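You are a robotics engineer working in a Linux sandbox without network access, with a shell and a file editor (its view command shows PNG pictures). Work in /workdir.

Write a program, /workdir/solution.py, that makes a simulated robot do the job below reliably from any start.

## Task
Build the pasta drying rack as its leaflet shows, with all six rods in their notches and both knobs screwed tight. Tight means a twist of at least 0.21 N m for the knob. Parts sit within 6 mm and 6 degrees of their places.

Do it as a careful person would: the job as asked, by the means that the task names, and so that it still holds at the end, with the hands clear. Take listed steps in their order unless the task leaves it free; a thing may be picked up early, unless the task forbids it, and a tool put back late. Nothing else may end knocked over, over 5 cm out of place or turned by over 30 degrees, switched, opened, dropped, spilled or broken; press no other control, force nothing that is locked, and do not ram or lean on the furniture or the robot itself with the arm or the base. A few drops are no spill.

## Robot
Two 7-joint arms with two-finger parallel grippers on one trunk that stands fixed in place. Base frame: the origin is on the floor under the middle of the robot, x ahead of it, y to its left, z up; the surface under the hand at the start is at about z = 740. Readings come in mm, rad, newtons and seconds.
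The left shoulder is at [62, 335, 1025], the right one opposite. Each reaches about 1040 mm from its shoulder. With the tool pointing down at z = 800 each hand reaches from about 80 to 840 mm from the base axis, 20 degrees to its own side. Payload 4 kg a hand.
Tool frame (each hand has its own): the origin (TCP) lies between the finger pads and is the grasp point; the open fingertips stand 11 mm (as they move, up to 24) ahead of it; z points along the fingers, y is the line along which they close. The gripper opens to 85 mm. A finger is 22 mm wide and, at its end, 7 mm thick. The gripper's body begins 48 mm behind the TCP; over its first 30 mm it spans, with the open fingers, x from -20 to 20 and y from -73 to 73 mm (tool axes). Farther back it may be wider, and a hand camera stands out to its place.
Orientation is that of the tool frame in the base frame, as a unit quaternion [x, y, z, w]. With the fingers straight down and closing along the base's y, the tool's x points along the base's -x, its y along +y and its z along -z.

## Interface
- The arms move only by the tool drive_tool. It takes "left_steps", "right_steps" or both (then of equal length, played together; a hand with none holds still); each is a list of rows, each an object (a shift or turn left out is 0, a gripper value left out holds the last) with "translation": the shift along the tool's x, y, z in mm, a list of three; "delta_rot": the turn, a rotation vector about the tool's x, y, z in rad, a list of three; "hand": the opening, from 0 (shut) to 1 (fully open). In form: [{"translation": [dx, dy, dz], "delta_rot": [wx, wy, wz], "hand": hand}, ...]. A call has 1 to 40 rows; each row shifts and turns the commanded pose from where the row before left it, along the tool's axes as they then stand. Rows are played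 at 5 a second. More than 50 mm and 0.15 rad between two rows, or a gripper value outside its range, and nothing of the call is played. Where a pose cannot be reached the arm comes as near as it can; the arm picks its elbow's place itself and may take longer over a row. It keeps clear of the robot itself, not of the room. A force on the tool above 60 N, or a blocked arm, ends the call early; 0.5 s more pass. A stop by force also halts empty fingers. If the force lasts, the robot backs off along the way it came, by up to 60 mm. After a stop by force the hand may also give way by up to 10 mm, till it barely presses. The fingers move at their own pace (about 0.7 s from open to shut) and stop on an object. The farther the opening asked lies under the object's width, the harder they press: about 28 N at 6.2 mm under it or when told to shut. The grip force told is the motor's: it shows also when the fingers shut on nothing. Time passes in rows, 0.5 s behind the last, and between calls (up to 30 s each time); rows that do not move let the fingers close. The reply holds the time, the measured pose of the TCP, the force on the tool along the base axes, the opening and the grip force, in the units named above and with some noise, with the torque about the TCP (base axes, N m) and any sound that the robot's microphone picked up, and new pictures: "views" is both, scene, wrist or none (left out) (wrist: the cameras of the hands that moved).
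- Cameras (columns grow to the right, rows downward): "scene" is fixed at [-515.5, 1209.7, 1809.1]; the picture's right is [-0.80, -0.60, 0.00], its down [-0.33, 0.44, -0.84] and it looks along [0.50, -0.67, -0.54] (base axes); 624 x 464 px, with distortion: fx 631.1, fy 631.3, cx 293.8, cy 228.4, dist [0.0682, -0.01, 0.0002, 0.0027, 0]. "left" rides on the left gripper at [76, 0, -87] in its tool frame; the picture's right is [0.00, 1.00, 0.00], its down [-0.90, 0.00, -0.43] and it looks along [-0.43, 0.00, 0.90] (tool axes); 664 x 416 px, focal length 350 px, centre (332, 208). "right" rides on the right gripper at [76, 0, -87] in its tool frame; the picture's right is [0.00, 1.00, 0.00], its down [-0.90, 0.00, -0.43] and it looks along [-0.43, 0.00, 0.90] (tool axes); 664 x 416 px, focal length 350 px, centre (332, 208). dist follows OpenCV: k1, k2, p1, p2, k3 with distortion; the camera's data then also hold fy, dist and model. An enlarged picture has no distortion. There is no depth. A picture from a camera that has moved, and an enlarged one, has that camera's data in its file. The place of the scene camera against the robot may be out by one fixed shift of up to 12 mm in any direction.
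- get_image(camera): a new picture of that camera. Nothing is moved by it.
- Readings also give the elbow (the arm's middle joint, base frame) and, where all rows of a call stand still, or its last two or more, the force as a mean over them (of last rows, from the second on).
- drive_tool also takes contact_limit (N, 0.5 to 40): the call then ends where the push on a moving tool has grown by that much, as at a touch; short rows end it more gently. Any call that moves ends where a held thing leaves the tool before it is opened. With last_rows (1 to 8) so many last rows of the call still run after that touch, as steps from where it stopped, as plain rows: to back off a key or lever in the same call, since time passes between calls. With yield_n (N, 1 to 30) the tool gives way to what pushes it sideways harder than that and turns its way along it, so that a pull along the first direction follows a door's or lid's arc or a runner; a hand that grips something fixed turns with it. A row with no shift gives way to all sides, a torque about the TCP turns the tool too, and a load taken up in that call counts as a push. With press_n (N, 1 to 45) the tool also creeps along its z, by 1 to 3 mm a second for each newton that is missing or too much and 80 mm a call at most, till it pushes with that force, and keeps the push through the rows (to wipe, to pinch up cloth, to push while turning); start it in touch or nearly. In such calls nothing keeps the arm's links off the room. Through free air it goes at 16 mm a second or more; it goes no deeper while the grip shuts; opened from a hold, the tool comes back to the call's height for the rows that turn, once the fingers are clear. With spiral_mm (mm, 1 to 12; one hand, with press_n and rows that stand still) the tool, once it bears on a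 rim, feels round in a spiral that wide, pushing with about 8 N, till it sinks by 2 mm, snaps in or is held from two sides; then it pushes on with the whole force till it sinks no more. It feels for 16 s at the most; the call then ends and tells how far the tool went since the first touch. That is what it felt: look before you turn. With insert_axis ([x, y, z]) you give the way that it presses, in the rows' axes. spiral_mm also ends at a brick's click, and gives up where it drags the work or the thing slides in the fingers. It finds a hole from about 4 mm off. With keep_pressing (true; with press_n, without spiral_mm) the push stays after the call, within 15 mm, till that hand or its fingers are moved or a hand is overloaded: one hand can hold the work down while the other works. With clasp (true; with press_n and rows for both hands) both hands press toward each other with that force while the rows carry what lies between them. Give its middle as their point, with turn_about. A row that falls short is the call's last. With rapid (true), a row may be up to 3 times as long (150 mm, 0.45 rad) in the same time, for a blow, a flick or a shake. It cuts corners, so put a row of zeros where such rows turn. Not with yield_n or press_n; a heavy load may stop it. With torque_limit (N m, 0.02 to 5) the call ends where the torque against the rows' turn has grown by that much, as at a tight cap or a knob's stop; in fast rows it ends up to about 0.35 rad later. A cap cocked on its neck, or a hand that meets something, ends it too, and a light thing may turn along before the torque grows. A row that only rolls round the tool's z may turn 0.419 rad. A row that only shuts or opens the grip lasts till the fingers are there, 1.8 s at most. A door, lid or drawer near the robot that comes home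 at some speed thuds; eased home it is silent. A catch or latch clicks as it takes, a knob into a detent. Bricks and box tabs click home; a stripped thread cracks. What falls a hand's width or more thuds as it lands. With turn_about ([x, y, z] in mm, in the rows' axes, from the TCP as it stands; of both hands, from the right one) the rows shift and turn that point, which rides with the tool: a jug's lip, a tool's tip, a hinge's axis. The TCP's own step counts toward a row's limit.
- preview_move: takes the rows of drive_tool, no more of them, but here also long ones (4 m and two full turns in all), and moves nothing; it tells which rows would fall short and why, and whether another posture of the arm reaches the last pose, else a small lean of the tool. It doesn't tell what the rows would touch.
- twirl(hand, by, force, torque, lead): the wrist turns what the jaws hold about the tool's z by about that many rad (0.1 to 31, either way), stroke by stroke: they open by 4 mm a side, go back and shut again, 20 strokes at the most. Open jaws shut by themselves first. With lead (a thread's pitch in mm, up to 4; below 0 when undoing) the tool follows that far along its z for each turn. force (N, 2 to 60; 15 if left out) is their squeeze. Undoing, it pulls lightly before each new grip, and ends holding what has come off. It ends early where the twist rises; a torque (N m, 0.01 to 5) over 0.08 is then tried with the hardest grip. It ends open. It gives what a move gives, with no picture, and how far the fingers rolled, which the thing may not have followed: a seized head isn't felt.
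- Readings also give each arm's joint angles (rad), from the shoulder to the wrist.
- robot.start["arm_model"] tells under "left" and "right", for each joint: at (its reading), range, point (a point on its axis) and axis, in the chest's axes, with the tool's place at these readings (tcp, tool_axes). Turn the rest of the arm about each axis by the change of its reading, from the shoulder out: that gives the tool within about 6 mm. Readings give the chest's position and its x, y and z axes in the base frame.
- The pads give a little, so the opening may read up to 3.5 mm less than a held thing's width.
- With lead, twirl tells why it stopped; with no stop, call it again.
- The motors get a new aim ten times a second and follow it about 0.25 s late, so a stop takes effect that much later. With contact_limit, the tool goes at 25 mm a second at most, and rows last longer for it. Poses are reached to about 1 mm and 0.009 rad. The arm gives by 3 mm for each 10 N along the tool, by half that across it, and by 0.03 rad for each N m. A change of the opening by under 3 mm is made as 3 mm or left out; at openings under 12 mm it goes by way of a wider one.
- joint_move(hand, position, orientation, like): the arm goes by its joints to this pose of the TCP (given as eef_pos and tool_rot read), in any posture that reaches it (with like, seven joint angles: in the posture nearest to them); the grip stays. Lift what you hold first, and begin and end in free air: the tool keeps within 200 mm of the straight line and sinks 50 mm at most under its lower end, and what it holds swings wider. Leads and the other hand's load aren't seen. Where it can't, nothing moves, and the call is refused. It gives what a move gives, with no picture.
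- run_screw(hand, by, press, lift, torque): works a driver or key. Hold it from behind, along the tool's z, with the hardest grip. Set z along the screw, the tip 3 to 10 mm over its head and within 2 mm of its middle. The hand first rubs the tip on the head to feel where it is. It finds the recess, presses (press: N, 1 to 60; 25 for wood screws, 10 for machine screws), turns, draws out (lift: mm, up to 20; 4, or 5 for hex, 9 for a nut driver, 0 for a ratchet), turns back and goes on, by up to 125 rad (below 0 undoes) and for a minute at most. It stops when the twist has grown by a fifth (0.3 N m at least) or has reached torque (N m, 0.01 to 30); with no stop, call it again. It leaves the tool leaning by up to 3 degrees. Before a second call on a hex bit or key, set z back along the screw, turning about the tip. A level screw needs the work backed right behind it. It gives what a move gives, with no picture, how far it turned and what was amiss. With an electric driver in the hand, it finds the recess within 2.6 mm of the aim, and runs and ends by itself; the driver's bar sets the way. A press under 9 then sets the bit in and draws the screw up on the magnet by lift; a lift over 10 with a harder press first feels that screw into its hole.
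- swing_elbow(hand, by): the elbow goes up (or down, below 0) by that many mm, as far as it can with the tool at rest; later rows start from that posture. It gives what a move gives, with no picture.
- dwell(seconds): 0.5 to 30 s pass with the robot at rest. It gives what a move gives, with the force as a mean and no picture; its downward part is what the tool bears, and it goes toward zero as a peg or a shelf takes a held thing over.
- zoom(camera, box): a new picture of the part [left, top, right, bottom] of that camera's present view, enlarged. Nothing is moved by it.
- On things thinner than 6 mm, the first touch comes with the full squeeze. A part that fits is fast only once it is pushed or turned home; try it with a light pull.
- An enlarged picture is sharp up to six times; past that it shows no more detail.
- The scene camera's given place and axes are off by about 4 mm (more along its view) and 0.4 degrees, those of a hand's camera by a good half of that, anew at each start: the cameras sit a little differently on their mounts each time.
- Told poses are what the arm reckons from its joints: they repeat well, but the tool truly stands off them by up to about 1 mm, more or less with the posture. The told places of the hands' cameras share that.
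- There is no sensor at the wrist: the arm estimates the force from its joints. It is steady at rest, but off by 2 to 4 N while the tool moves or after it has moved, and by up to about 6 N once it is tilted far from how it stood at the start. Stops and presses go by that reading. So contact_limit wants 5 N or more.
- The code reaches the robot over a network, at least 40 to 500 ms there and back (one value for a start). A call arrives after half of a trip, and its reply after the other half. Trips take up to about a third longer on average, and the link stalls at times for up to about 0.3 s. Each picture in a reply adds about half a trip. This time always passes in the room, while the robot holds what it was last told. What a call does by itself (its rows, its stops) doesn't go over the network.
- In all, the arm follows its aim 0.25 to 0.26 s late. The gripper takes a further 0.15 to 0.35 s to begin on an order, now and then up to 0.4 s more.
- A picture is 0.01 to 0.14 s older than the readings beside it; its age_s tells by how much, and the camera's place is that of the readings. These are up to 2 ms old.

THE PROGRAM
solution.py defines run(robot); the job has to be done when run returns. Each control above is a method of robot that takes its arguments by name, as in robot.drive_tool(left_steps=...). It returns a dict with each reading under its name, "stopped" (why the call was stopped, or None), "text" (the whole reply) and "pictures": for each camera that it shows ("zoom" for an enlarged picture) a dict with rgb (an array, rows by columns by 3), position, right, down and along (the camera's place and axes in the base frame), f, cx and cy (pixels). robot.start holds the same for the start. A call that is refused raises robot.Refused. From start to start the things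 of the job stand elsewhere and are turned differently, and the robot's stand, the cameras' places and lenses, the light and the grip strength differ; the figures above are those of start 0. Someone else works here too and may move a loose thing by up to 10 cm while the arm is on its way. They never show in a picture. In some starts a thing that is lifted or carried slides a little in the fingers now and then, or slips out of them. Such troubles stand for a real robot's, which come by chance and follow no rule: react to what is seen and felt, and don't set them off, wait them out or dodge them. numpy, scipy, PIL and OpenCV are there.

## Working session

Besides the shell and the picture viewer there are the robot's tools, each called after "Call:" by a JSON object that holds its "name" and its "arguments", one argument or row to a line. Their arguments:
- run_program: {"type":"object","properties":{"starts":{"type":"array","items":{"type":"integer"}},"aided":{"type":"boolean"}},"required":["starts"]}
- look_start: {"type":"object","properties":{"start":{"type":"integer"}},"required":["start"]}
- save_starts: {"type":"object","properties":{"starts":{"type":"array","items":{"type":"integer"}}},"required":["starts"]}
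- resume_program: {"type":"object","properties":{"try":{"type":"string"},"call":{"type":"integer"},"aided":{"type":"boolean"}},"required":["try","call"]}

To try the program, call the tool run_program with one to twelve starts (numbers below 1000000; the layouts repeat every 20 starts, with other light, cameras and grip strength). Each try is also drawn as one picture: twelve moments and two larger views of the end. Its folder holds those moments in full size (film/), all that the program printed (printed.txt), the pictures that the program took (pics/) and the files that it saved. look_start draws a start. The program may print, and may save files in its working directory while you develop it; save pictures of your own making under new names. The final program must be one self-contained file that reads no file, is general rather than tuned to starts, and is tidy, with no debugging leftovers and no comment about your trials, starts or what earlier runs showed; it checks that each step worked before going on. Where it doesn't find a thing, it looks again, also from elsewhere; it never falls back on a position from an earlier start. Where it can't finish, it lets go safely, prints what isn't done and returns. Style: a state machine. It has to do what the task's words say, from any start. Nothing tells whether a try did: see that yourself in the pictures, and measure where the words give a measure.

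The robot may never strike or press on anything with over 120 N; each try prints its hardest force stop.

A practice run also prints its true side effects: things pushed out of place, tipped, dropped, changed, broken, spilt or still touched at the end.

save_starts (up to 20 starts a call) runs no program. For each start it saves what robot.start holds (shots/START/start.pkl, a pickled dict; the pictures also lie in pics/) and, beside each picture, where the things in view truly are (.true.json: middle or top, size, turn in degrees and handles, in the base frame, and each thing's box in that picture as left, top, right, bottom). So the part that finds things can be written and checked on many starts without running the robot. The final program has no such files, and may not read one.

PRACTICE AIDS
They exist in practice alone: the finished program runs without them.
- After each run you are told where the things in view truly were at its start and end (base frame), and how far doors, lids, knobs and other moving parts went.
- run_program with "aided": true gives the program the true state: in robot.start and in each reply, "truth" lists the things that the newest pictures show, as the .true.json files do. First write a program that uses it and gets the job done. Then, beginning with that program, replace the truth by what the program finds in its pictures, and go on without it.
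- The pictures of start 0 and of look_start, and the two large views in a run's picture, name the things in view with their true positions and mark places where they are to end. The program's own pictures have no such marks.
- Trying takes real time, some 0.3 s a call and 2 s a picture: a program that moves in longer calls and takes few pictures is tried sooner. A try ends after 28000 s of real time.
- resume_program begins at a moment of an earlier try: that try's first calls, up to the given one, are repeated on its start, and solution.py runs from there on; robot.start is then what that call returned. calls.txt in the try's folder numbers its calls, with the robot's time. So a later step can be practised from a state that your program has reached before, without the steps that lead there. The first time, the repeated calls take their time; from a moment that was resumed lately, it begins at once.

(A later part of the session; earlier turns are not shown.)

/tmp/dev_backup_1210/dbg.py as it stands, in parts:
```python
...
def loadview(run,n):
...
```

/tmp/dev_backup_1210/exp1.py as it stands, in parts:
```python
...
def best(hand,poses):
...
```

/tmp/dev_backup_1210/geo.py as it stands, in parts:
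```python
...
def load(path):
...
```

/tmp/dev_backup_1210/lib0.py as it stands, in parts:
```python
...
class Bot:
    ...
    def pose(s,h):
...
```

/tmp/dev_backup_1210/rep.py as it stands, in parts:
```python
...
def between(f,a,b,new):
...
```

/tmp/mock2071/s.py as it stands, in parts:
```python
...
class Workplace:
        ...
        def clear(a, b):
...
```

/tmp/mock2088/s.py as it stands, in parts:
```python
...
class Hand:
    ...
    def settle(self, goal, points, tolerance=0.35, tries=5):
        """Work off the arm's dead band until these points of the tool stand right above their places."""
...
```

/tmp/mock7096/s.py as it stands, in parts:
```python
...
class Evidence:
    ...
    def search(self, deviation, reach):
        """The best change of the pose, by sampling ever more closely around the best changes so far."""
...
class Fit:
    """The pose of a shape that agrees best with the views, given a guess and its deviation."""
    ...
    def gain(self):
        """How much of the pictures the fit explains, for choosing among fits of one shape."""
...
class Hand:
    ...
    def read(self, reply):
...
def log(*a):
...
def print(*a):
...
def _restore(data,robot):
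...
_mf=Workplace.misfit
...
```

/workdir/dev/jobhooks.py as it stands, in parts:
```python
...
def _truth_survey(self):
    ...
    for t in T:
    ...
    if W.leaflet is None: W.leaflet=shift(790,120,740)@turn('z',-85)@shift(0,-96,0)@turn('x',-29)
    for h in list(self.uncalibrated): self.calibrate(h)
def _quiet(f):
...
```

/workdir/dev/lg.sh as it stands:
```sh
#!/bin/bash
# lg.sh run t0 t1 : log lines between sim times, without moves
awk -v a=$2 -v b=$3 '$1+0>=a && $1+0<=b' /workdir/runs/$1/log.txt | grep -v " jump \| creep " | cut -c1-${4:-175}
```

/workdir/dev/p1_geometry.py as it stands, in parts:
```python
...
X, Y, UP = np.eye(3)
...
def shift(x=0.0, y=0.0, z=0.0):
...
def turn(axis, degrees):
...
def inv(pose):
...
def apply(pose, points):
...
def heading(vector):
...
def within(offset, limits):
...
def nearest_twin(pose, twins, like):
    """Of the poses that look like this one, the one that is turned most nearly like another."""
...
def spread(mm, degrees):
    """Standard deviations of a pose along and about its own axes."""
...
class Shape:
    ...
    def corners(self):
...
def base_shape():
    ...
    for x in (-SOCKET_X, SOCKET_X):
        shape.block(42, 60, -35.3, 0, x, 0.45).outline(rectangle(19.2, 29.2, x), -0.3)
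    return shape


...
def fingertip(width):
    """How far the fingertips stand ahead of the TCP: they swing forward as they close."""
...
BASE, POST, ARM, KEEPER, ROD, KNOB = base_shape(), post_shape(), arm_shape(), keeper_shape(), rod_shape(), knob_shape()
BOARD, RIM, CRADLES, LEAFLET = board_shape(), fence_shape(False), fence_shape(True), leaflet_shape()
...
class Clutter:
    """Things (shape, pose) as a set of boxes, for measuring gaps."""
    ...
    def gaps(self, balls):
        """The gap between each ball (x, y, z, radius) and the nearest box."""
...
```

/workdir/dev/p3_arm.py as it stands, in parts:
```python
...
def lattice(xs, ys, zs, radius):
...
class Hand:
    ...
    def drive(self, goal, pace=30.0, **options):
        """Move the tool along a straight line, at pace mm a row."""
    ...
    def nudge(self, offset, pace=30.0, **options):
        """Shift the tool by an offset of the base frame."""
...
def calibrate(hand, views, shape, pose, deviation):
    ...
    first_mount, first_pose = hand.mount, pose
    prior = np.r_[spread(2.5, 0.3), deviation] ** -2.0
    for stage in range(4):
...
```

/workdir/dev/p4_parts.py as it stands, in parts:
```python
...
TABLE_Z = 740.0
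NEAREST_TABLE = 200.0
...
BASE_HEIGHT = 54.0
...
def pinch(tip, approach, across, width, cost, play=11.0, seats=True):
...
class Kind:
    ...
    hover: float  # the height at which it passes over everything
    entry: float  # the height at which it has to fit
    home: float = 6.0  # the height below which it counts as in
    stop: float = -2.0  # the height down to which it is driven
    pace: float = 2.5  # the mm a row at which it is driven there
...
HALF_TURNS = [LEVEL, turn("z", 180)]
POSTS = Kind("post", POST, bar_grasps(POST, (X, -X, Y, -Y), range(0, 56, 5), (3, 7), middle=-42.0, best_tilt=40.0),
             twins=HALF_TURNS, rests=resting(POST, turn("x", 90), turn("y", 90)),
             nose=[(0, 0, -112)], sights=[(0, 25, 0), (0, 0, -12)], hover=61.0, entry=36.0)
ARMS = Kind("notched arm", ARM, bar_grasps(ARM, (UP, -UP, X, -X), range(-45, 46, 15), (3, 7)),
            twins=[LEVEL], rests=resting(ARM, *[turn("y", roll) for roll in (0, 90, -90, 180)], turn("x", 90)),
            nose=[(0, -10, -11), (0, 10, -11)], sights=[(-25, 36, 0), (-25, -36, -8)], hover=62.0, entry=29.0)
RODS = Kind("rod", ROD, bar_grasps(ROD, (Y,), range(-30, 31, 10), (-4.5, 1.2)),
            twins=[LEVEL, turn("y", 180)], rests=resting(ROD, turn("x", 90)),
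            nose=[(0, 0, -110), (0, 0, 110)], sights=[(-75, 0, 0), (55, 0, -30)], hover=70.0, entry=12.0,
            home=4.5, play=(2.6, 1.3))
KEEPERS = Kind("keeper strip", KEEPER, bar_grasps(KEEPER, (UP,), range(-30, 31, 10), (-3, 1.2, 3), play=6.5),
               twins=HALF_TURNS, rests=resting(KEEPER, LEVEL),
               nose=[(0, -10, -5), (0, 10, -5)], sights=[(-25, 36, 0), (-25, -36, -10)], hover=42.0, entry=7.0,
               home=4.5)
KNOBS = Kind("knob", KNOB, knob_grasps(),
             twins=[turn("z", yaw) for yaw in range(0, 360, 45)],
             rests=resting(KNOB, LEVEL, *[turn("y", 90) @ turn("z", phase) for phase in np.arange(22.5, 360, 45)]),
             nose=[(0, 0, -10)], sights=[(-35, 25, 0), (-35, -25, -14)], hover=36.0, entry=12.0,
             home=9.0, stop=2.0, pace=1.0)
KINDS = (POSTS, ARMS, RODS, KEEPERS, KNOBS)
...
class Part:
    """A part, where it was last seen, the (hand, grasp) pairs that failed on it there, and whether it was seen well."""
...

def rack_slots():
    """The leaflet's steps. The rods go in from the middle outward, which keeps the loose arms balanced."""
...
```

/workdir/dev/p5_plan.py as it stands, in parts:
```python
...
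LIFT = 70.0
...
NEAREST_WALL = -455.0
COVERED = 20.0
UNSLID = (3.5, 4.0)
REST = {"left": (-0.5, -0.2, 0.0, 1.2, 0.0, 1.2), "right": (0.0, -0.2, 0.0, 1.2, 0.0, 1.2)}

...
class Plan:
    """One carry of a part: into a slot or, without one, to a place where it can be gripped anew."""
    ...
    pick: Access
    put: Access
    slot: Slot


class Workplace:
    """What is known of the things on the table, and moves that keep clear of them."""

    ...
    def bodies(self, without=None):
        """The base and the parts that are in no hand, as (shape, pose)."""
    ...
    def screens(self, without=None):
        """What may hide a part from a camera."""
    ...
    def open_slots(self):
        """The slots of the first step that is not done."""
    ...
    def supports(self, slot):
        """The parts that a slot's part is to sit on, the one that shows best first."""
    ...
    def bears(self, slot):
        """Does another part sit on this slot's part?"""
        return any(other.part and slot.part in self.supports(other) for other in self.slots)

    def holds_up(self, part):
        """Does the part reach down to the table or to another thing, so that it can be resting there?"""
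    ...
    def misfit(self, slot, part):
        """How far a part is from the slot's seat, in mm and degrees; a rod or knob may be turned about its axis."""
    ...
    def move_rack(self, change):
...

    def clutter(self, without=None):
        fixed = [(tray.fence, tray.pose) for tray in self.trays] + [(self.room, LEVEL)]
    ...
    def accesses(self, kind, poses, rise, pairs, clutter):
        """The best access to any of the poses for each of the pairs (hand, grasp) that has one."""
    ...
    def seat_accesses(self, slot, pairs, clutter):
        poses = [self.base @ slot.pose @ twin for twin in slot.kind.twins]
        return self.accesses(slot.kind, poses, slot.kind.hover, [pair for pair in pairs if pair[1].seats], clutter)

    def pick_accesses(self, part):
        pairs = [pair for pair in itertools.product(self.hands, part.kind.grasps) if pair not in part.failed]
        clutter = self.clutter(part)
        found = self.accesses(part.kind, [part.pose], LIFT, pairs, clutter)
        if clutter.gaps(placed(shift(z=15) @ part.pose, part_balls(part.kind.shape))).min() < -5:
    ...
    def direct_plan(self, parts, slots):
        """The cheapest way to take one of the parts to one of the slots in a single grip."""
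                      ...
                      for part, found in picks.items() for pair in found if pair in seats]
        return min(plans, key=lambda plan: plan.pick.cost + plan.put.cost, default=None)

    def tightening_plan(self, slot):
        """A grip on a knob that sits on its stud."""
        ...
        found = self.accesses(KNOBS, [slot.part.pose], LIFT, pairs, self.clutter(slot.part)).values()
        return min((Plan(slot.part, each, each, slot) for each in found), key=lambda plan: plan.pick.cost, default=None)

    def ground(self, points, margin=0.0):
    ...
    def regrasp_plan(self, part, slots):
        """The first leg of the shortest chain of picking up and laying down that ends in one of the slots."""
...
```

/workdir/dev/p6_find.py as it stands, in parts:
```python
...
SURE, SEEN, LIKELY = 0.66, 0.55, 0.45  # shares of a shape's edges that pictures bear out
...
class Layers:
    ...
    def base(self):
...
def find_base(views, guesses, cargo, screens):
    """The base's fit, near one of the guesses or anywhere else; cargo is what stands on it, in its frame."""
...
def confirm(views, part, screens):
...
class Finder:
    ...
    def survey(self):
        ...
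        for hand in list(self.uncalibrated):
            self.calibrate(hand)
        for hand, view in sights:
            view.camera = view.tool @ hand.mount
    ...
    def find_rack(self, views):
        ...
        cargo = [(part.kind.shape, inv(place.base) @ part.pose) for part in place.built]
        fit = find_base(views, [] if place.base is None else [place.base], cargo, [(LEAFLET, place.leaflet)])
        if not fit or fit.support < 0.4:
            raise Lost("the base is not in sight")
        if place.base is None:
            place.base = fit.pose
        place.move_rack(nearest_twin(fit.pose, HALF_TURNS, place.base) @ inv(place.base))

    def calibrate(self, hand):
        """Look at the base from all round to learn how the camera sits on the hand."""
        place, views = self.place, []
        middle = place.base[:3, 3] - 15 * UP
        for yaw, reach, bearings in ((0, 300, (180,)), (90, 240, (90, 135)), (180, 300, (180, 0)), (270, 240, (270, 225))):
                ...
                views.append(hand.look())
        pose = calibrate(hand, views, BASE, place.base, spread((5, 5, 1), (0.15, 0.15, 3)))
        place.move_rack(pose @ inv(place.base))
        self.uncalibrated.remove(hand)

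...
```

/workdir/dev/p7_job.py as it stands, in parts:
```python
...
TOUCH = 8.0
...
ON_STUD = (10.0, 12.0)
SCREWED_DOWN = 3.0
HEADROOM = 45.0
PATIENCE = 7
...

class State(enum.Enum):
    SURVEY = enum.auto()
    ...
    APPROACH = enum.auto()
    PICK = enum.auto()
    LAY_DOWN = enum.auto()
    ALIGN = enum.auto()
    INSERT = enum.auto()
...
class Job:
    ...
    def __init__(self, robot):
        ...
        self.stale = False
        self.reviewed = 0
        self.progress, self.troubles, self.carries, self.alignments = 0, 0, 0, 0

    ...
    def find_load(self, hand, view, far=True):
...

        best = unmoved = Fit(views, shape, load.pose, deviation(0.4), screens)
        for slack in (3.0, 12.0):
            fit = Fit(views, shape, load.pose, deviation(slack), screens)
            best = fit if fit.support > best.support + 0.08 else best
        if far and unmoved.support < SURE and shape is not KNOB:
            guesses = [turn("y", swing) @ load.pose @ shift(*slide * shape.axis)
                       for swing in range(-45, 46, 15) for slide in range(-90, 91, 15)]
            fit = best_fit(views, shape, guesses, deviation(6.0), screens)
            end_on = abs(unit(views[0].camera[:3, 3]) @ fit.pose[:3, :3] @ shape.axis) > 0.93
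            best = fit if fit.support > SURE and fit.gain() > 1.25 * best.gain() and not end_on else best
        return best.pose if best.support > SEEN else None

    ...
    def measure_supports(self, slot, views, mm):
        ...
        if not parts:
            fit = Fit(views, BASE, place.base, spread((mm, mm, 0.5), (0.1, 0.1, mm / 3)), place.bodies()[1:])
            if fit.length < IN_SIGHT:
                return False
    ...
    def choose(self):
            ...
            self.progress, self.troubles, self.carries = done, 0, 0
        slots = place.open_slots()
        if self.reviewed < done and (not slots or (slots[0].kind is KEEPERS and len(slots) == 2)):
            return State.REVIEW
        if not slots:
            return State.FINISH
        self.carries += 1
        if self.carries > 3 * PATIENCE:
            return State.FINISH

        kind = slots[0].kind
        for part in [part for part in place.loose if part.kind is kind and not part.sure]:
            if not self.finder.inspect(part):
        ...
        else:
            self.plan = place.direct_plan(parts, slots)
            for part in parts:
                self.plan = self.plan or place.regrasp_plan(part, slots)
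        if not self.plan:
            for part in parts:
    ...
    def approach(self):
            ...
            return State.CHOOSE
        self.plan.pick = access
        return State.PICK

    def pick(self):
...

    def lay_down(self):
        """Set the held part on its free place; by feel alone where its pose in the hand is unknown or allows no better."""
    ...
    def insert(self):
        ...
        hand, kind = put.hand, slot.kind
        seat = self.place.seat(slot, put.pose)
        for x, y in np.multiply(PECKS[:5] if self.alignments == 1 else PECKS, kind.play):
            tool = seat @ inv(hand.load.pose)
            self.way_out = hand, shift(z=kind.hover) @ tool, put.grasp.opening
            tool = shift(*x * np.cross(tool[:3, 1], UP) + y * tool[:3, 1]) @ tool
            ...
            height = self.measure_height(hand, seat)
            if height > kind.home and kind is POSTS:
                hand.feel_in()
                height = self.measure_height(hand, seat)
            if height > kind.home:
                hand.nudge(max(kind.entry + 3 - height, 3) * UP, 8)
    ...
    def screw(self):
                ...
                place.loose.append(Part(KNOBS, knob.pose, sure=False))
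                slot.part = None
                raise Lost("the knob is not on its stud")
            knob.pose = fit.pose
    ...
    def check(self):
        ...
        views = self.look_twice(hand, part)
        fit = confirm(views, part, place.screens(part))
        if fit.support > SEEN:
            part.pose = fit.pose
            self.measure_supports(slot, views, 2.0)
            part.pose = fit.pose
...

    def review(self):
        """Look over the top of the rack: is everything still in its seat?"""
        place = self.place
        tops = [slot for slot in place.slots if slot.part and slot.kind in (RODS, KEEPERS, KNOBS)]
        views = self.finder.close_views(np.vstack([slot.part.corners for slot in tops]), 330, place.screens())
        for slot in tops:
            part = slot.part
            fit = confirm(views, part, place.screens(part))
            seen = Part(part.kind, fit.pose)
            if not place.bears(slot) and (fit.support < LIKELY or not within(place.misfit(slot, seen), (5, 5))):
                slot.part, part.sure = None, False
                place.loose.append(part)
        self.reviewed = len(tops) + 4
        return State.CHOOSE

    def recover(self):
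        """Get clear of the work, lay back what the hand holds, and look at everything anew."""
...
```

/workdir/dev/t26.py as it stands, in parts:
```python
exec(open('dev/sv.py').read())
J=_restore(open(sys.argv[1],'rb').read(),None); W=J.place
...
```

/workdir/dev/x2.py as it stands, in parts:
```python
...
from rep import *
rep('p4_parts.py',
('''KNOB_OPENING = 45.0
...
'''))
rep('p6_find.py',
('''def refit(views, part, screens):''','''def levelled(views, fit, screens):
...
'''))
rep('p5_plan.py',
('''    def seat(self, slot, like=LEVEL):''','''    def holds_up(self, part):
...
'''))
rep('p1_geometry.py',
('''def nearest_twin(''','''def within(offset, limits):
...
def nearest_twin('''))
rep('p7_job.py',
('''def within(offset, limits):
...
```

```bash
cd /workdir; cat > dev/t27.py <<'EOF'
import re,glob,numpy as np,sys
name=sys.argv[1]; n=0
for r in sorted(glob.glob('runs/0[12][0-9]_start*')):
    if r<'runs/017': continue
    try: L=open(r+'/log.txt').read().split('\n')
    except: continue
    st=''; grp={}
    for l in L:
        m=re.search(r'STATE (\w+)',l)
        if m: st=m[1]
        m=re.search(r'^ *([\d.]+) +fit '+name+r'\* \[(\d+)\].* d \[(.*)\] sup ([\d.]+) len (\d+)',l)
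        if m: grp.setdefault(m[2],[]).append((m[1],st,np.array(m[3].split(),float),float(m[4]),int(m[5])))
    for k,g in grp.items():
        n+=1; best=g[0]
        for f in g[1:3]:
            if f[3]>best[3]+0.08: best=f
        if best is not g[0] or np.abs(best[2][:2]).max()>1.0 or g[0][3]<0.6: print(r[5:],g[0][0],g[0][1],'v',k,'unmoved %.2f'%g[0][3],'best %.2f'%best[3],best[2],best[4])
print(n)
EOF
python3 dev/t27.py rod | cut -c1-150
```

```text
018_start40 1307.2 pick v 128 unmoved 0.56 best 0.56 [-0.34  2.34 -6.93  3.78 -0.07 -0.01] 155
018_start40 1315.3 align v 129 unmoved 0.60 best 0.80 [ 4.300e-01 -1.830e+01  1.043e+01  1.130e+01  1.100e-01 -1.000e-02] 157
018_start41 702.9 align v 75 unmoved 0.16 best 0.16 [-0.58 -2.86  0.44 -3.11  0.32 -0.  ] 191
018_start41 712.3 lay_down v 76 unmoved 0.63 best 0.63 [0.02 1.96 7.58 3.11 0.31 0.  ] 138
018_start41 1108.7 lay_down v 112 unmoved 0.89 best 0.89 [-0.02  1.11  0.32  1.4  -0.05  0.  ] 153
018_start43 1328.0 align v 133 unmoved 0.80 best 0.80 [-0.22 -4.   -0.26 -1.87  0.26  0.  ] 169
018_start43 1335.8 lay_down v 134 unmoved 0.91 best 0.91 [ 0.26  2.56  0.3   2.32 -0.27 -0.  ] 163
018_start43 1446.8 align v 145 unmoved 0.77 best 0.77 [-0.24 -3.94 -0.22 -2.54  0.32  0.  ] 185
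018_start44 1096.6 align v 99 unmoved 0.92 best 0.92 [0.05 1.14 0.02 0.34 0.04 0.  ] 159
018_start46 874.2 align v 87 unmoved 0.89 best 0.89 [ 0.15  1.27 -0.03  0.4   0.01  0.  ] 162
018_start46 1186.7 align v 111 unmoved 0.87 best 0.87 [ 0.26  1.65 -0.03  0.15  0.15  0.  ] 156
018_start46 1516.4 align v 135 unmoved 0.89 best 0.89 [-0.19  1.19  0.1  -0.18  0.18 -0.  ] 165
021_start57 2291.1 lay_down v 209 unmoved 0.70 best 0.86 [-0.46  5.74 -0.01 -4.95 -0.24 -0.  ] 153
021_start58 1822.2 lay_down v 190 unmoved 0.81 best 0.91 [-0.3   3.07  0.    1.28 -0.02 -0.  ] 139
021_start61 680.4 align v 82 unmoved 0.76 best 0.86 [-1.670e+00 -3.082e+01 -1.000e-02  5.100e-01  1.100e-01 -0.000e+00] 220
021_start61 701.3 insert v 85 unmoved 0.78 best 0.93 [ 0.23  4.27 -0.   -1.34  0.01  0.  ] 226
021_start63 522.7 align v 64 unmoved 0.77 best 0.86 [  2.04 -25.34   0.03  -2.58   0.15   0.  ] 209
021_start63 542.1 insert v 67 unmoved 0.78 best 0.91 [-0.18  2.97  0.    2.57  0.14  0.  ] 213
021_start63 679.1 insert v 86 unmoved 0.81 best 0.90 [ 0.38  6.63 -0.01 -2.58  0.09  0.  ] 132
021_start63 705.3 insert v 88 unmoved 0.84 best 0.92 [ 0.11  2.63  0.   -2.2   0.05  0.  ] 130
021_start63 756.0 insert v 94 unmoved 0.73 best 0.90 [ 0.42  2.69  0.01 -2.28  0.13  0.  ] 131
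021_start63 856.1 insert v 102 unmoved 0.81 best 0.93 [-0.11 -2.61  0.01  2.58 -0.21 -0.  ] 133
021_start63 882.5 insert v 104 unmoved 0.78 best 0.87 [-0.11 -2.23 -0.    1.7   0.01  0.  ] 144
021_start63 1059.6 insert v 121 unmoved 0.84 best 0.92 [-0.43  8.16  0.01  0.74  0.13 -0.  ] 134
021_start63 1193.5 align v 140 unmoved 0.81 best 0.90 [ 0.    1.15 -0.01  1.95 -0.17  0.  ] 132
021_start63 1217.9 insert v 142 unmoved 0.84 best 0.94 [-0.05  0.56 -0.    1.84 -0.13 -0.  ] 135
021_start63 1266.6 insert v 146 unmoved 0.85 best 0.93 [ 0.1   0.41 -0.    1.51 -0.24  0.  ] 133
021_start63 1498.2 insert v 168 unmoved 0.83 best 0.91 [-0.68  8.59  0.07  4.48  0.21  0.  ] 137
678
```

```bash
cd /workdir; dev/lg.sh 021_start61 655 712; echo; dev/lg.sh 021_start63 495 545;  echo; dev/lg.sh 018_start40 1295 1330
```

```text
 657.3    best rod [79, 80] [449.4, -180.3, 765.7] [-175.5, 1.5, 90.2] d [-0.92 -1.12 1.53 0.50 -0.30 -1.55] sup 0.75 len 684
 657.3    best rod [79, 80] [375.9, -186.4, 765.3] [-175.6, -0.1, 90.0] d [-0.86 0.36 1.65 -0.31 -0.40 0.08] sup 0.79 len 713
 657.3    best keeper [79, 80] [493.2, -177.1, 764.7] [4.5, 2.3, -0.1] d [0.37 0.86 -0.58 -0.03 4.06 -0.08] sup 0.97 len 969
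 657.3    best keeper [79, 80] [493.2, -177.0, 764.7] [4.5, 1.6, -0.1] d [0.01 0.00 0.01 -0.02 1.64 -0.00] sup 0.97 len 966
 657.3 STATE pick call 458
 665.4   descended [[-0.25, 0.18, -0.15]] dt 6.0
 667.2   guarded right left [-0.1 -0.6  0.3] F [-0.7  0.3 -0.8]
 673.6    fit rod* [81] [0.5, 0.0, 13.9] [-89.9, -0.3, -90.2] d [-0.01 -0.04 -0.00 0.03 0.20 -0.00] sup 0.93 len 147
 673.6    fit rod* [81] [0.5, -0.0, 14.4] [-89.9, -0.3, -90.0] d [0.00 -0.57 -0.00 0.21 0.19 -0.00] sup 0.93 len 148
 673.6    fit rod* [81] [0.6, -0.0, 15.6] [-89.9, -0.3, -91.1] d [0.05 -1.76 -0.00 -0.92 0.15 0.00] sup 0.93 len 145
 673.6 STATE align call 473
 680.4    fit rod* [82] [0.5, 0.1, 13.9] [-90.1, -0.3, -90.2] d [-0.09 0.01 -0.00 -0.03 0.16 -0.00] sup 0.76 len 147
 680.4    fit rod* [82] [0.5, 0.1, 14.1] [-90.1, -0.3, -90.9] d [-0.09 -0.25 0.00 -0.73 0.16 -0.00] sup 0.76 len 147
 680.4    fit rod* [82] [0.6, 1.8, 44.7] [-90.0, -0.3, -89.7] d [-1.67 -30.82 -0.01 0.51 0.11 -0.00] sup 0.86 len 220
 684.0    fit rod* [83] [0.6, 1.7, 44.7] [-89.9, -0.3, -89.6] d [0.08 -0.01 0.00 0.02 -0.10 0.00] sup 0.85 len 223
 684.0    fit rod* [83] [0.6, 1.7, 44.8] [-89.9, -0.3, -89.0] d [0.07 -0.15 0.00 0.67 -0.11 0.00] sup 0.85 len 224
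 684.0    fit rod* [83] [0.6, 1.8, 44.9] [-89.9, -0.3, -88.6] d [0.05 -0.19 -0.00 1.10 -0.10 -0.00] sup 0.85 len 222
 684.0    fit arm [83] [422.8, 7.0, 950.2] [92.3, 0.5, 0.0] d [0.34 -1.29 -0.47 -0.11 0.22 -0.08] sup 0.84 len 861
 684.0    fit arm [83] [413.2, 238.1, 950.5] [-87.0, -0.1, -0.0] d [0.00 0.00 0.00 0.00 0.00 0.00] sup 0.00 len 0
 687.3    fit rod* [84] [0.6, 1.6, 44.6] [-89.9, -0.3, -89.7] d [0.18 0.08 -0.00 -0.05 -0.00 -0.00] sup 0.86 len 223
 687.3    fit rod* [84] [0.6, 1.6, 43.1] [-90.0, -0.3, -90.2] d [0.17 1.61 -0.00 -0.57 0.03 0.00] sup 0.87 len 222
 687.3    fit rod* [84] [0.6, 1.6, 42.3] [-90.0, -0.3, -90.0] d [0.17 2.46 -0.01 -0.35 0.03 0.00] sup 0.88 len 217
 687.3    fit arm [83, 84] [422.8, 7.0, 950.1] [92.3, 0.7, -0.0] d [-0.08 -0.03 -0.13 -0.07 0.18 0.03] sup 0.84 len 878
 687.3    fit arm [83, 84] [413.2, 238.2, 950.3] [-87.6, -0.1, -0.0] d [-0.19 0.00 0.03 -0.00 -0.01 -0.62] sup 0.90 len 824
 688.7 STATE insert call 485
 698.0   descended [[-0.06, 0.05, 0.98], [-0.33, 0.03, 0.27]] dt 9.3
 700.1   guarded right left [ 0.2  0.4 -0.1] F [0.2 1.2 0.3]
 701.3    fit rod* [85] [0.6, 1.3, 44.4] [-89.9, -0.3, -89.8] d [0.26 0.20 0.00 -0.12 -0.07 -0.00] sup 0.78 len 229
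 701.3    fit rod* [85] [0.7, 1.3, 40.4] [-89.9, -0.3, -91.0] d [0.23 4.27 -0.00 -1.34 0.01 0.00] sup 0.93 len 226
 701.3    fit rod* [85] [0.7, 1.3, 37.8] [-90.0, -0.3, -89.9] d [0.19 6.88 -0.00 -0.21 0.05 0.00] sup 0.95 len 215
 711.7   descended [[0.82, 0.08, -0.4], [0.84, 0.08, -0.62]] dt 9.1

 497.5    best rod [61, 62] [308.5, -162.6, 765.3] [179.2, 1.5, 89.9] d [0.38 -5.34 -0.65 0.58 0.63 -1.51] sup 0.94 len 709
 497.5    best rod [61, 62] [271.4, -162.2, 763.4] [179.1, 0.0, 90.9] d [-0.81 -1.45 -1.90 -1.39 -0.16 -0.02] sup 0.86 len 520
 497.5    best rod [61, 62] [345.4, -163.2, 765.2] [179.2, -0.2, 89.8] d [0.26 0.41 0.55 0.04 0.14 0.21] sup 0.93 len 586
 497.5    best rod [61, 62] [382.9, -163.7, 764.5] [179.1, -0.1, 90.1] d [-0.24 0.58 0.61 -0.37 -0.09 0.09] sup 0.87 len 731
 497.5 STATE pick call 337
 502.9   descended [[-0.56, -0.37, -0.27]] dt 3.5
 504.7   guarded left left [0.2 0.3 0.3] F [0.1 0.7 1.2]
 510.7    fit rod* [63] [-0.0, -0.3, 12.6] [90.2, -0.2, -90.0] d [-0.27 -0.03 -0.00 -0.01 0.04 -0.00] sup 0.95 len 138
 510.7    fit rod* [63] [-0.0, -0.2, 13.0] [90.1, -0.2, -89.9] d [-0.25 -0.48 0.00 0.04 0.06 -0.00] sup 0.93 len 138
 510.7    fit rod* [63] [-0.1, -0.3, 12.8] [90.2, -0.2, -90.2] d [-0.27 -0.23 0.01 -0.27 0.04 -0.00] sup 0.94 len 143
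 510.7 STATE align call 348
 522.7    fit rod* [64] [-0.0, -0.1, 12.5] [89.9, -0.2, -90.0] d [0.19 0.03 -0.00 0.02 0.23 0.00] sup 0.77 len 138
 522.7    fit rod* [64] [-0.0, -0.1, 11.3] [89.9, -0.2, -89.1] d [0.13 1.28 -0.00 0.92 0.31 0.00] sup 0.78 len 137
 522.7    fit rod* [64] [-0.1, 1.7, 37.9] [90.0, -0.2, -92.6] d [2.04 -25.34 0.03 -2.58 0.15 0.00] sup 0.86 len 209
 526.1    fit rod* [65] [-0.1, 1.7, 37.9] [90.0, -0.2, -92.5] d [-0.04 0.03 0.00 0.02 0.04 0.00] sup 0.90 len 215
 526.1    fit rod* [65] [-0.1, 1.6, 37.4] [90.0, -0.2, -92.4] d [-0.05 0.55 0.00 0.16 0.04 0.00] sup 0.90 len 214
 526.1    fit rod* [65] [-0.0, 1.6, 37.1] [90.0, -0.2, -92.5] d [-0.05 0.84 0.00 0.06 0.04 0.00] sup 0.90 len 214
 526.1    fit arm [65] [448.0, 28.2, 949.8] [95.9, -0.1, -0.0] d [1.55 0.60 -0.28 -0.01 0.29 -0.04] sup 0.84 len 895
 526.1    fit arm [65] [422.7, 258.2, 949.5] [-84.2, 0.5, 0.2] d [0.00 0.00 0.00 0.00 0.00 0.00] sup 0.00 len 0
 529.1    fit rod* [66] [-0.1, 1.6, 37.8] [89.9, -0.2, -92.5] d [-0.10 0.08 0.00 0.08 0.04 0.00] sup 0.88 len 215
 529.1    fit rod* [66] [-0.0, 1.6, 36.8] [89.9, -0.2, -91.1] d [-0.11 1.11 -0.00 1.44 0.08 0.00] sup 0.90 len 212
 529.1    fit rod* [66] [-0.0, 1.5, 36.7] [89.9, -0.2, -90.3] d [-0.12 1.17 0.00 2.26 0.09 -0.00] sup 0.90 len 211
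 529.1    fit arm [65, 66] [448.0, 28.2, 949.8] [95.9, 0.1, -0.0] d [-0.03 -0.00 -0.02 -0.00 0.23 -0.00] sup 0.85 len 895
 529.1    fit arm [65, 66] [423.7, 257.9, 949.9] [-83.8, 0.4, 0.1] d [0.37 1.02 0.40 -0.10 -0.06 0.43] sup 0.86 len 782
 530.4 STATE insert call 361
 539.0   descended [[-1.36, -0.65, -0.2], [-0.57, -0.56, -0.48]] dt 8.6
 541.0   guarded left left [ 0.  -0.1 -0. ] F [0.5 1.5 1. ]
 542.1    fit rod* [67] [-0.1, 1.4, 37.6] [89.9, -0.2, -92.3] d [-0.14 0.18 0.00 0.15 0.07 0.01] sup 0.78 len 217
 542.1    fit rod* [67] [0.1, 1.4, 34.8] [89.8, -0.2, -89.9] d [-0.18 2.97 0.00 2.57 0.14 0.00] sup 0.91 len 213
 542.1    fit rod* [67] [0.1, 1.4, 34.2] [89.8, -0.2, -88.9] d [-0.19 3.63 -0.00 3.51 0.16 -0.00] sup 0.92 len 208

1295.5    best rod [126, 127] [379.0, -251.1, 763.1] [177.4, 2.5, 90.1] d [1.44 -6.48 -0.15 -2.96 -0.87 -2.47] sup 0.90 len 700
1295.5    fit rod [126, 127] [305.8, -249.2, 765.5] [178.1, -0.0, 91.7] d [2.07 -5.07 1.27 0.16 0.21 0.01] sup 0.71 len 660
1295.5    fit rod [126, 127] [457.5, -252.9, 772.1] [176.3, 0.1, 92.8] d [-3.75 2.23 1.03 -0.59 -1.40 0.01] sup 0.55 len 649
1295.5    fit rod [126, 127] [340.7, -249.1, 771.1] [177.3, -0.0, 91.2] d [3.28 1.43 -2.82 -0.50 -0.79 0.04] sup 0.72 len 525
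1295.5    fit rod [126, 127] [416.9, -253.1, 763.2] [177.1, -0.1, 90.6] d [0.91 -6.45 -0.39 -2.45 -0.82 0.09] sup 0.89 len 560
1295.5 STATE pick call 693
1299.6   descended [[0.18, 0.4, -0.92]] dt 2.4
1301.3   guarded left left [-0.2 -0.3 -0. ] F [-0.4 -0.9  1. ]
1307.2    fit rod* [128] [-35.8, -0.3, 12.1] [90.3, 0.3, -86.0] d [-0.34 2.34 -6.93 3.78 -0.07 -0.01] sup 0.56 len 155
1307.2    fit rod* [128] [-34.5, -0.3, 16.3] [90.0, 0.3, -75.6] d [-0.31 -1.90 -8.19 14.19 0.17 -0.02] sup 0.62 len 156
1307.2 STATE align call 704
1315.3    fit rod* [129] [-36.2, -0.1, 18.0] [90.0, 0.3, -75.0] d [0.16 -1.17 2.09 0.54 0.02 0.00] sup 0.60 len 148
1315.3    fit rod* [129] [-40.1, 0.3, 36.6] [89.9, 0.4, -64.3] d [0.43 -18.30 10.43 11.30 0.11 -0.01] sup 0.80 len 157
1315.3    fit arm [129] [291.5, 11.3, 948.2] [14.3, 1.2, -0.0] d [-0.65 0.34 -0.07 0.02 0.10 -0.02] sup 0.90 len 855
1315.3    fit arm [129] [513.0, 66.5, 947.7] [-165.7, -0.3, -0.1] d [0.00 0.00 0.00 -0.00 0.00 0.00] sup 0.00 len 0
1317.9    fit rod* [130] [-40.0, 0.2, 36.9] [90.0, 0.3, -64.2] d [-0.06 -0.26 0.04 0.11 -0.03 -0.01] sup 0.84 len 162
1317.9    fit arm [129, 130] [291.6, 11.4, 948.3] [14.3, 1.2, -0.1] d [0.03 0.04 0.06 -0.07 0.06 0.04] sup 0.90 len 957
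1317.9    fit arm [129, 130] [514.4, 68.3, 948.1] [-166.0, -0.4, -0.1] d [-1.70 -1.29 0.40 0.02 -0.03 -0.22] sup 0.88 len 461
1318.9 STATE insert call 713
1324.1   descended [[0.16, 0.38, -0.6], [0.27, -0.04, 0.68]] dt 5.2
1326.1   guarded left left [-0.3  0.3  3.1] F [ 0.8 -2.6  6.2]
1327.1    fit rod* [131] [-41.3, 0.2, 37.7] [90.0, 0.3, -63.3] d [0.02 -0.16 1.55 0.86 -0.06 -0.00] sup 0.68 len 156
```

```bash
cd /workdir; export OMP_NUM_THREADS=1; cp -r dev /tmp/dev_before_fix; cat > /tmp/e1.py <<'EOF'
import sys; sys.path.insert(0,'dev'); from rep import *
rep('p1_geometry.py',("x, 0.45).outline","x, 0.4).outline"))
rep('p3_arm.py',("prior = np.r_[spread(2.5, 0.3), deviation] ** -2.0","prior = np.r_[spread((2.5, 2.5, 5.0), 0.3), deviation] ** -2.0"))
rep('p4_parts.py',
("    home: float = 6.0  # the height below which it counts as in\n","    home: float  # the height below which it is in, and may be let go\n"),
("hover=61.0, entry=36.0)","hover=61.0, entry=36.0, home=28.0)"),
("hover=62.0, entry=29.0)","hover=62.0, entry=29.0,\n            home=21.0)"),
("hover=70.0, entry=12.0,","hover=70.0, entry=17.0,"),
("    entry: float  # the height at which it has to fit\n","    entry: float  # the height from which it may touch the rim\n"),
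('''def rack_slots():''','''def on_table(base):
    """The base's pose, set flat on the table."""
    return shift(*base[:2, 3], TABLE_Z + BASE_HEIGHT) @ turn("z", heading(base[:3, 0]))


def rack_slots():'''))
rep('p5_plan.py',
('''        """Does another part sit on this slot's part?"""
        return any(other.part and slot.part in self.supports(other) for other in self.slots)
''','''        """Does another part sit on this slot's part?"""
        return any(other.part and (slot.part in self.supports(other) or (slot.kind, other.kind) == (RODS, KEEPERS))
                   for other in self.slots)
'''),
('''    def clutter(self, without=None):''','''    def settle(self, kinds=KINDS):
        """Take the rack's parts of these kinds to sit squarely in their seats; a knob keeps its turn and height."""
        for slot in self.slots:
            if slot.part and slot.kind in kinds:
                seat = self.seat(slot, slot.part.pose)
                slot.part.pose = shift(*(seat - slot.part.pose)[:2, 3]) @ slot.part.pose if slot.kind is KNOBS else seat

    def clutter(self, without=None):'''),
("        poses = [self.base @ slot.pose @ twin for twin in slot.kind.twins]\n","        poses = [self.seat(slot) @ twin for twin in slot.kind.twins]\n"),
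('''    def tightening_plan(self, slot):''','''    def carry_plan(self, parts, slots):
        """The next move that brings one of the parts nearer to one of the slots; what lies on the rack goes first."""
        high = [part for part in parts if part.pose[2, 3] > self.base[2, 3] + 20]
        for group in filter(None, (high, parts)):
            plans = itertools.chain([self.direct_plan(group, slots)], (self.regrasp_plan(part, slots) for part in group))
            if plan := next(filter(None, plans), None):
                return plan
        return next(filter(None, (self.shove_plan(part) for part in parts if part not in high)), None)

    def shove_plan(self, part):
        """A short drag under shut fingers, for a part that lies too near something to be gripped."""
        if self.pick_accesses(part):
            return None
        kind, clutter, own = part.kind, self.clutter(part), inv(part.pose)
        yaw = heading(part.pose[:3, :3] @ kind.shape.axis)
        top = apply(own, (*part.pose[:2, 3], part.corners[:, 2].max() + 2))
        for distance in (10, 20, 35):
            plans = []
            for bearing in yaw + np.arange(0, 360, 45 if kind is KNOBS else 90):
                way = turn("z", bearing)[:3, 0]
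                if (part.corners + SHOVE * way)[:, 0].min() < min(part.corners[:, 0].min() - 3, NEAREST_TABLE + 110):
                    continue
                if not self.pick_accesses(Part(kind, shift(*distance * way) @ part.pose), part):
                    continue
                presses = [pinch(top, -own[:3, 2], own[:3, :3] @ np.cross(way, side), 0.0, 0.0, 0.0) for side in (UP, -UP)]
                starts = self.accesses(kind, [part.pose], LIFT, itertools.product(self.hands, presses), clutter)
                ends = self.accesses(kind, [shift(*SHOVE * way) @ part.pose], LIFT, starts, clutter)
                plans += [Plan(part, starts[pair], end, None) for pair, end in ends.items()]
            if plans:
                return min(plans, key=Plan.cost)
        return None

    def tightening_plan(self, slot):'''),
('''    def pick_accesses(self, part):
        pairs = [pair for pair in itertools.product(self.hands, part.kind.grasps) if pair not in part.failed]
        clutter = self.clutter(part)
''','''    def pick_accesses(self, part, instead_of=None):
        pairs = [pair for pair in itertools.product(self.hands, part.kind.grasps) if pair not in part.failed]
        clutter = self.clutter(instead_of or part)
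'''),
("        return min(plans, key=lambda plan: plan.pick.cost + plan.put.cost, default=None)\n","        return min(plans, key=Plan.cost, default=None)\n"),
("        return min((Plan(slot.part, each, each, slot) for each in found), key=lambda plan: plan.pick.cost, default=None)\n","        return min((Plan(slot.part, each, each, slot) for each in found), key=Plan.cost, default=None)\n"),
('''    put: Access
    slot: Slot
''','''    put: Access
    slot: Slot

    def cost(self):
        return self.pick.cost + self.put.cost
'''),
("COVERED = 20.0\n","COVERED = 20.0\nSHOVE = 16.0\n"))
rep('p6_find.py',
("            self.calibrate(hand)\n","            self.calibrate(hand, [view for owner, view in sights if owner is hand])\n"),
('''        fit = find_base(views, [] if place.base is None else [place.base], cargo, [(LEAFLET, place.leaflet)])
''','''        fit = find_base(views, [] if place.base is None else [on_table(place.base)], cargo, [(LEAFLET, place.leaflet)])
'''),
('''        if place.base is None:
            place.base = fit.pose
        place.move_rack(nearest_twin(fit.pose, HALF_TURNS, place.base) @ inv(place.base))

    def calibrate(self, hand):
        """Look at the base from all round to learn how the camera sits on the hand."""
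        place, views = self.place, []
''','''        place.base = on_table(fit.pose if place.base is None else nearest_twin(fit.pose, HALF_TURNS, place.base))
        place.settle()

    def calibrate(self, hand, wide_views):
        """Learn how the camera sits on the hand from the wide pictures that show the base, and more from all round it."""
        place = self.place
        fits = [Fit([view], BASE, place.base, spread(3.0, 1.0)) for view in wide_views]
        views = [view for view, fit in zip(wide_views, fits) if fit.support > SEEN and fit.length > 700]
'''),
('''        pose = calibrate(hand, views, BASE, place.base, spread((5, 5, 1), (0.15, 0.15, 3)))
        place.move_rack(pose @ inv(place.base))
''','''        place.base = on_table(calibrate(hand, views, BASE, place.base, spread((5, 5, 1), (0.15, 0.15, 3))))
'''))
rep('p7_job.py',
("    PICK = enum.auto()\n","    PICK = enum.auto()\n    SHOVE = enum.auto()\n"),
('''        best = unmoved = Fit(views, shape, load.pose, deviation(0.4), screens)
        for slack in (3.0, 12.0):
            fit = Fit(views, shape, load.pose, deviation(slack), screens)
            best = fit if fit.support > best.support + 0.08 else best
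''','''        best = unmoved = Fit(views, shape, load.pose, deviation(0.4), screens)
        if shape is ROD and unmoved.support > SURE:  # Only its width shows, which tells nothing finer.
            return unmoved.pose
        for slack in (3.0, 12.0):
            fit = Fit(views, shape, load.pose, deviation(slack), screens)
            if fit.support > best.support + (0.15 if shape is ROD else 0.08) and between_pads(fit, hand.width):
                best = fit
'''),
('''            best = fit if fit.support > SURE and fit.gain() > 1.25 * best.gain() and not end_on else best
''','''            if fit.support > SURE and fit.gain() > 1.25 * best.gain() and between_pads(fit, hand.width) and not end_on:
                best = fit
'''),
('''class State(enum.Enum):''','''def between_pads(fit, width):
    """Can fingers at this opening be holding a shape that is so fitted in the tool's frame?"""
    pads = lattice((-9, 0, 9), (0,), fingertip(width) - np.arange(3, 40, 6), 0)
    return Clutter([(fit.shape, fit.pose)]).gaps(np.array(pads)).min() < 1


class State(enum.Enum):'''),
('''            fit = Fit(views, BASE, place.base, spread((mm, mm, 0.5), (0.1, 0.1, mm / 3)), place.bodies()[1:])
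''','''            fit = Fit(views, BASE, on_table(place.base), spread((mm, mm, 0.6), (0.1, 0.1, mm / 3)), place.bodies()[1:])
'''),
('''        slots = place.open_slots()
        if self.reviewed < done and (not slots or (slots[0].kind is KEEPERS and len(slots) == 2)):
            return State.REVIEW
        if not slots:
            return State.FINISH
        self.carries += 1
        if self.carries > 3 * PATIENCE:
            return State.FINISH

        kind = slots[0].kind
''','''        slots = place.open_slots()
        self.carries += 1
        if not slots or self.carries > 3 * PATIENCE:
            return State.FINISH
        kind = slots[0].kind
        if kind is KEEPERS and len(slots) == 2 and not self.reviewed:
            return State.REVIEW

        place.settle([RODS])
'''),
('''            self.plan = place.direct_plan(parts, slots)
            for part in parts:
                self.plan = self.plan or place.regrasp_plan(part, slots)
''','''            self.plan = place.carry_plan(parts, slots)
'''),
('''        self.plan.pick = access
        return State.PICK
''','''        self.plan.pick = access
        return State.PICK if pick.grasp.width else State.SHOVE
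'''),
('''    def lay_down(self):''','''    def shove(self):
        """Press lightly on the part with shut fingers and drag it into the clear."""
        part, press, end = self.plan.part, self.plan.pick, self.plan.put
        hand, tool = press.hand, press.pose @ press.grasp.tool
        hand.drive(shift(*press.door) @ tool)
        self.way_out = hand, hand.tool, 0.0
        hand.drive(shift(z=12) @ tool)
        hand.drive(shift(z=-7) @ tool, 2, contact_limit=TOUCH - 2)
        hand.nudge((*(end.pose - press.pose)[:2, 3], 0), 2, press_n=TOUCH - 2)
        hand.nudge(12 * UP)
        self.leave()
        part.pose = shift(*(end.pose - press.pose)[:2, 3] / (2 if part.kind is RODS else 1)) @ part.pose
        part.failed, part.sure = (), False
        return State.CHOOSE

    def lay_down(self):'''),
('''        seat = self.place.seat(slot, put.pose)
        for x, y in np.multiply(PECKS[:5] if self.alignments == 1 else PECKS, kind.play):
''','''        seat = self.place.seat(slot, put.pose)
        home = ONE_END_IN if kind is RODS and self.alignments > 1 else kind.home
        for x, y in np.multiply(PECKS[:5] if self.alignments == 1 else PECKS, kind.play):
'''),
("            if height > kind.home and kind is POSTS:","            if height > home and kind is POSTS:"),
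("            if height > kind.home:","            if height > home:"),
("SCREWED_DOWN = 3.0\n","ONE_END_IN = 7.5\nSCREWED_DOWN = 3.0\n"),
('''        fit = confirm(views, part, place.screens(part))
        if fit.support > SEEN:
            part.pose = fit.pose
''','''        guesses = [part] if within(place.misfit(slot, part), SEATED) else [part, Part(part.kind, place.seat(slot, part.pose))]
        fit = max((confirm(views, guess, place.screens(part)) for guess in guesses), key=Fit.gain)
        if fit.support > SEEN:
            part.pose = fit.pose
'''),
("        self.reviewed = 0\n","        self.reviewed = False\n"))
between('p7_job.py','    def review(self):','    def recover(self):','''    def review(self):
        """Before the keepers shut them in: do all rods still lie in their notches?"""
        place = self.place
        slots = [slot for slot in place.slots if slot.kind is RODS]
        views = self.finder.close_views(np.vstack([slot.part.corners for slot in slots]), 330, place.screens())
        self.measure_supports(slots[0], views, 3.0)
        place.settle([RODS])
        self.reviewed = True
        for slot in slots:
            fit = confirm(views, slot.part, place.screens(slot.part))
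            if fit.support < LIKELY or not within(place.misfit(slot, Part(RODS, fit.pose)), SEATED):
                place.loose.append(Part(RODS, fit.pose, sure=False))
                slot.part, self.reviewed = None, False
        return State.CHOOSE

''')
EOF
python3 /tmp/e1.py && sed -i 's/for h in list(self.uncalibrated): self.calibrate(h)/for h in list(self.uncalibrated): self.calibrate(h,[])/' dev/jobhooks.py && dev/build.sh && grep -h "misfit review" runs/021*/log.txt | awk '{print $5,$6,$7,$8}' | grep rod | sort -k2 | tail -12
```

```text
rod [4. 0.1] [320.6
rod [4.1 0.1] [369.1
rod [4.1 0.1] [389.3
rod [4.2 0.2] [514.5
rod [4.3 0.3] [389.5
rod [4.5 0. ]
rod [4.7 1. ]
rod [4.9 0.1] [383.6
rod [4.9 0.3] [479.9
rod [5. 0.1] [349.3
rod [5. 0.8] [415.9
rod [5.1 0.6] [314.9
```

```bash
cd /workdir; export OMP_NUM_THREADS=1; python3 - <<'EOF'
import sys; sys.path.insert(0,'dev'); from rep import *
rep('p7_job.py',("                slot.part, self.reviewed = None, False\n","                slot.part = None\n"))
EOF
cat > dev/t28.py <<'EOF'
exec(open('dev/sv.py').read())
import re
VERBOSE[0]=False
for r in sorted(glob.glob('runs/02[01]_start*')):
    S=sorted(glob.glob(r+'/s*_review.pkl'))
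    if not S: continue
    L=open(r+'/log.txt').read(); i=L.index('STATE review'); m=re.search(r'best rod \[([\d, ]+)\]',L[i:])
    V=[loadview(r,int(n)) for n in m[1].split(',')]
    J=_restore(open(S[0],'rb').read(),None); W=J.place
    slots=[s for s in W.slots if s.kind is RODS]
    try: J.measure_supports(slots[0],V,3.0)
    except Lost as e: print(r,e); continue
    W.settle([RODS]); out=[]
    for s in slots:
        f=confirm(V,s.part,W.screens(s.part)); out.append('%.1f/%.2f'%(_mf(W,s,Part(RODS,f.pose))[0],f.support))
    print(r[5:],len(V),*out,flush=True)
EOF
python3 dev/t28.py
```

```text
020_start48 3 0.4/0.82 0.7/0.80 0.4/0.78 0.4/0.82 0.6/0.76 0.8/0.83
020_start51 3 0.4/0.72 0.7/0.69 0.6/0.74 0.6/0.68 1.2/0.77 0.7/0.73
020_start52 3 1.5/0.67 3.2/0.77 0.9/0.81 0.6/0.76 1.1/0.78 1.8/0.81
020_start53 3 1.3/0.73 1.5/0.77 1.9/0.73 1.1/0.72 1.4/0.75 0.9/0.77
020_start54 3 0.9/0.77 0.3/0.83 0.4/0.76 0.5/0.78 0.5/0.82 0.6/0.81
020_start55 3 0.5/0.78 0.6/0.72 1.3/0.81 0.8/0.76 1.0/0.86 0.8/0.73
021_start56 3 1.2/0.69 1.6/0.69 1.2/0.66 1.1/0.66 1.0/0.71 0.8/0.72
021_start57 3 3.0/0.74 2.6/0.78 1.8/0.72 2.9/0.77 1.5/0.76 2.0/0.81
021_start59 3 0.4/0.77 0.1/0.78 1.0/0.82 0.5/0.83 0.5/0.86 0.7/0.76
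021_start61 3 3.4/0.68 2.8/0.73 2.6/0.75 2.3/0.74 2.5/0.80 2.0/0.80
021_start62 3 2.5/0.57 2.7/0.72 2.0/0.67 2.6/0.67 0.5/0.69 2.3/0.72
021_start64 3 0.6/0.79 0.7/0.81 1.2/0.74 0.4/0.81 0.6/0.81 0.6/0.83
021_start65 3 0.4/0.79 0.5/0.82 0.8/0.77 1.5/0.73 0.7/0.79 0.7/0.83
021_start67 3 2.2/0.80 1.0/0.73 1.0/0.74 0.5/0.80 1.3/0.72 1.3/0.78
```

```bash
cd /workdir; export OMP_NUM_THREADS=1; (python3 dev/mock.py 15 4 2>&1 | tail -8) & (python3 dev/mock.py 0 7 2>&1 | tail -8); wait
```

```text
1177 The rack is built and both knobs are tight.
0 sim 1177 s, calls 790, pics 156, real 25 s, built 14 /tmp/mock8110
1176 The rack is built and both knobs are tight.
7 sim 1176 s, calls 818, pics 162, real 70 s, built 14 /tmp/mock8110
1005 The rack is built and both knobs are tight.
15 sim 1005 s, calls 727, pics 152, real 14 s, built 14 /tmp/mock8109
1239 The rack is built and both knobs are tight.
4 sim 1239 s, calls 862, pics 168, real 113 s, built 14 /tmp/mock8109
```

```bash
cd /workdir; grep "STATE\|##" runs/021_start65/log.txt | grep -v misfit | tail -32 | cut -c1-150; echo; grep "STATE\|##" runs/021_start63/log.txt | grep -v misfit | tail -42 | cut -c1-150
```

```text
1039.5 STATE approach call 672 keeper strip right tilt 1/0 [585.6, -159.6, 762.5] [2.6, 1.3, 0.1] -> [334.6, 91.9, 964.7] [17.0, -0.0, 0.1]
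1056.2 STATE pick call 682
1074.9 STATE align call 697
1077.1 ## ALIGN: the keeper strip slipped out of the right hand
1077.1 STATE recover call 698
1079.6 STATE survey call 700
1147.9 STATE choose call 736
1147.9 ## CHOOSE: no keeper strip can be gripped so that it reaches its place
1147.9 STATE recover call 736
1180.8 STATE survey call 738
1251.8 STATE choose call 774
1307.3 ## CHOOSE: no keeper strip can be gripped so that it reaches its place
1307.3 STATE recover call 787
1325.5 STATE survey call 789
1379.2 STATE choose call 819
1379.2 ## CHOOSE: no keeper strip can be gripped so that it reaches its place
1379.2 STATE recover call 819
1412.2 STATE survey call 821
1483.0 STATE choose call 857
1483.0 ## CHOOSE: no keeper strip can be gripped so that it reaches its place
1483.0 STATE recover call 857
1515.9 STATE survey call 859
1584.5 STATE choose call 894
1629.0 ## CHOOSE: no keeper strip can be gripped so that it reaches its place
1629.0 STATE recover call 907
1648.1 STATE survey call 909
1711.8 STATE choose call 942
1711.8 ## CHOOSE: no keeper strip can be gripped so that it reaches its place
1711.8 STATE recover call 942
1744.9 STATE survey call 944
1744.9 STATE finish call 944
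1753.3 ## Not done: keeper strip (1), knob (2)

1345.6 STATE choose call 1129
1345.6 STATE survey call 1129
1407.8 STATE choose call 1165
1407.8 STATE approach call 1165 rod left tilt 1/0 [347.1, -160.5, 773.6] [178.5, -0.0, 88.7] -> [375.1, 136.1, 954.8] [6.1, -0.0, 89.8]
1451.8 STATE pick call 1174
1464.5 STATE align call 1185
1486.5 STATE insert call 1198
1501.2 STATE check call 1214
1504.8 STATE choose call 1219
1504.8 ## CHOOSE: no rod can be gripped so that it reaches its place
1504.8 STATE recover call 1219
1523.7 STATE survey call 1221
1582.5 STATE choose call 1254
1635.1 STATE approach call 1267 rod left tilt 0/0 [384.9, -148.1, 776.8] [179.3, 0.0, 90.6] -> [533.0, 153.1, 955.0] [-174.0, -0.2, 90.3]
1651.5 STATE choose call 1277
1651.5 ## CHOOSE: no rod can be gripped so that it reaches its place
1651.5 STATE recover call 1277
1668.3 STATE survey call 1279
1731.7 STATE choose call 1315
1731.7 ## CHOOSE: no rod can be gripped so that it reaches its place
1731.7 STATE recover call 1315
1764.0 STATE survey call 1317
1824.6 STATE choose call 1350
1877.7 STATE approach call 1363 rod right tilt 28/29 [384.7, -160.4, 775.3] [179.5, -0.0, 91.5] -> [533.4, 153.0, 954.3] [-174.0, -0.3, 90.2]
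1890.4 STATE choose call 1371
1890.4 ## CHOOSE: no rod can be gripped so that it reaches its place
1890.4 STATE recover call 1371
1909.8 STATE survey call 1373
1968.6 STATE choose call 1407
2021.8 ## CHOOSE: no rod can be gripped so that it reaches its place
2021.8 STATE recover call 1420
2038.2 STATE survey call 1422
2094.9 STATE choose call 1455
2094.9 ## CHOOSE: no rod can be gripped so that it reaches its place
2094.9 STATE recover call 1455
2127.2 STATE survey call 1457
2185.4 STATE choose call 1489
2185.4 ## CHOOSE: no rod can be gripped so that it reaches its place
2185.4 STATE recover call 1489
2217.7 STATE survey call 1491
2217.7 STATE finish call 1491
2224.9 ## Not done: rod (2), keeper strip (2), knob (2)
```

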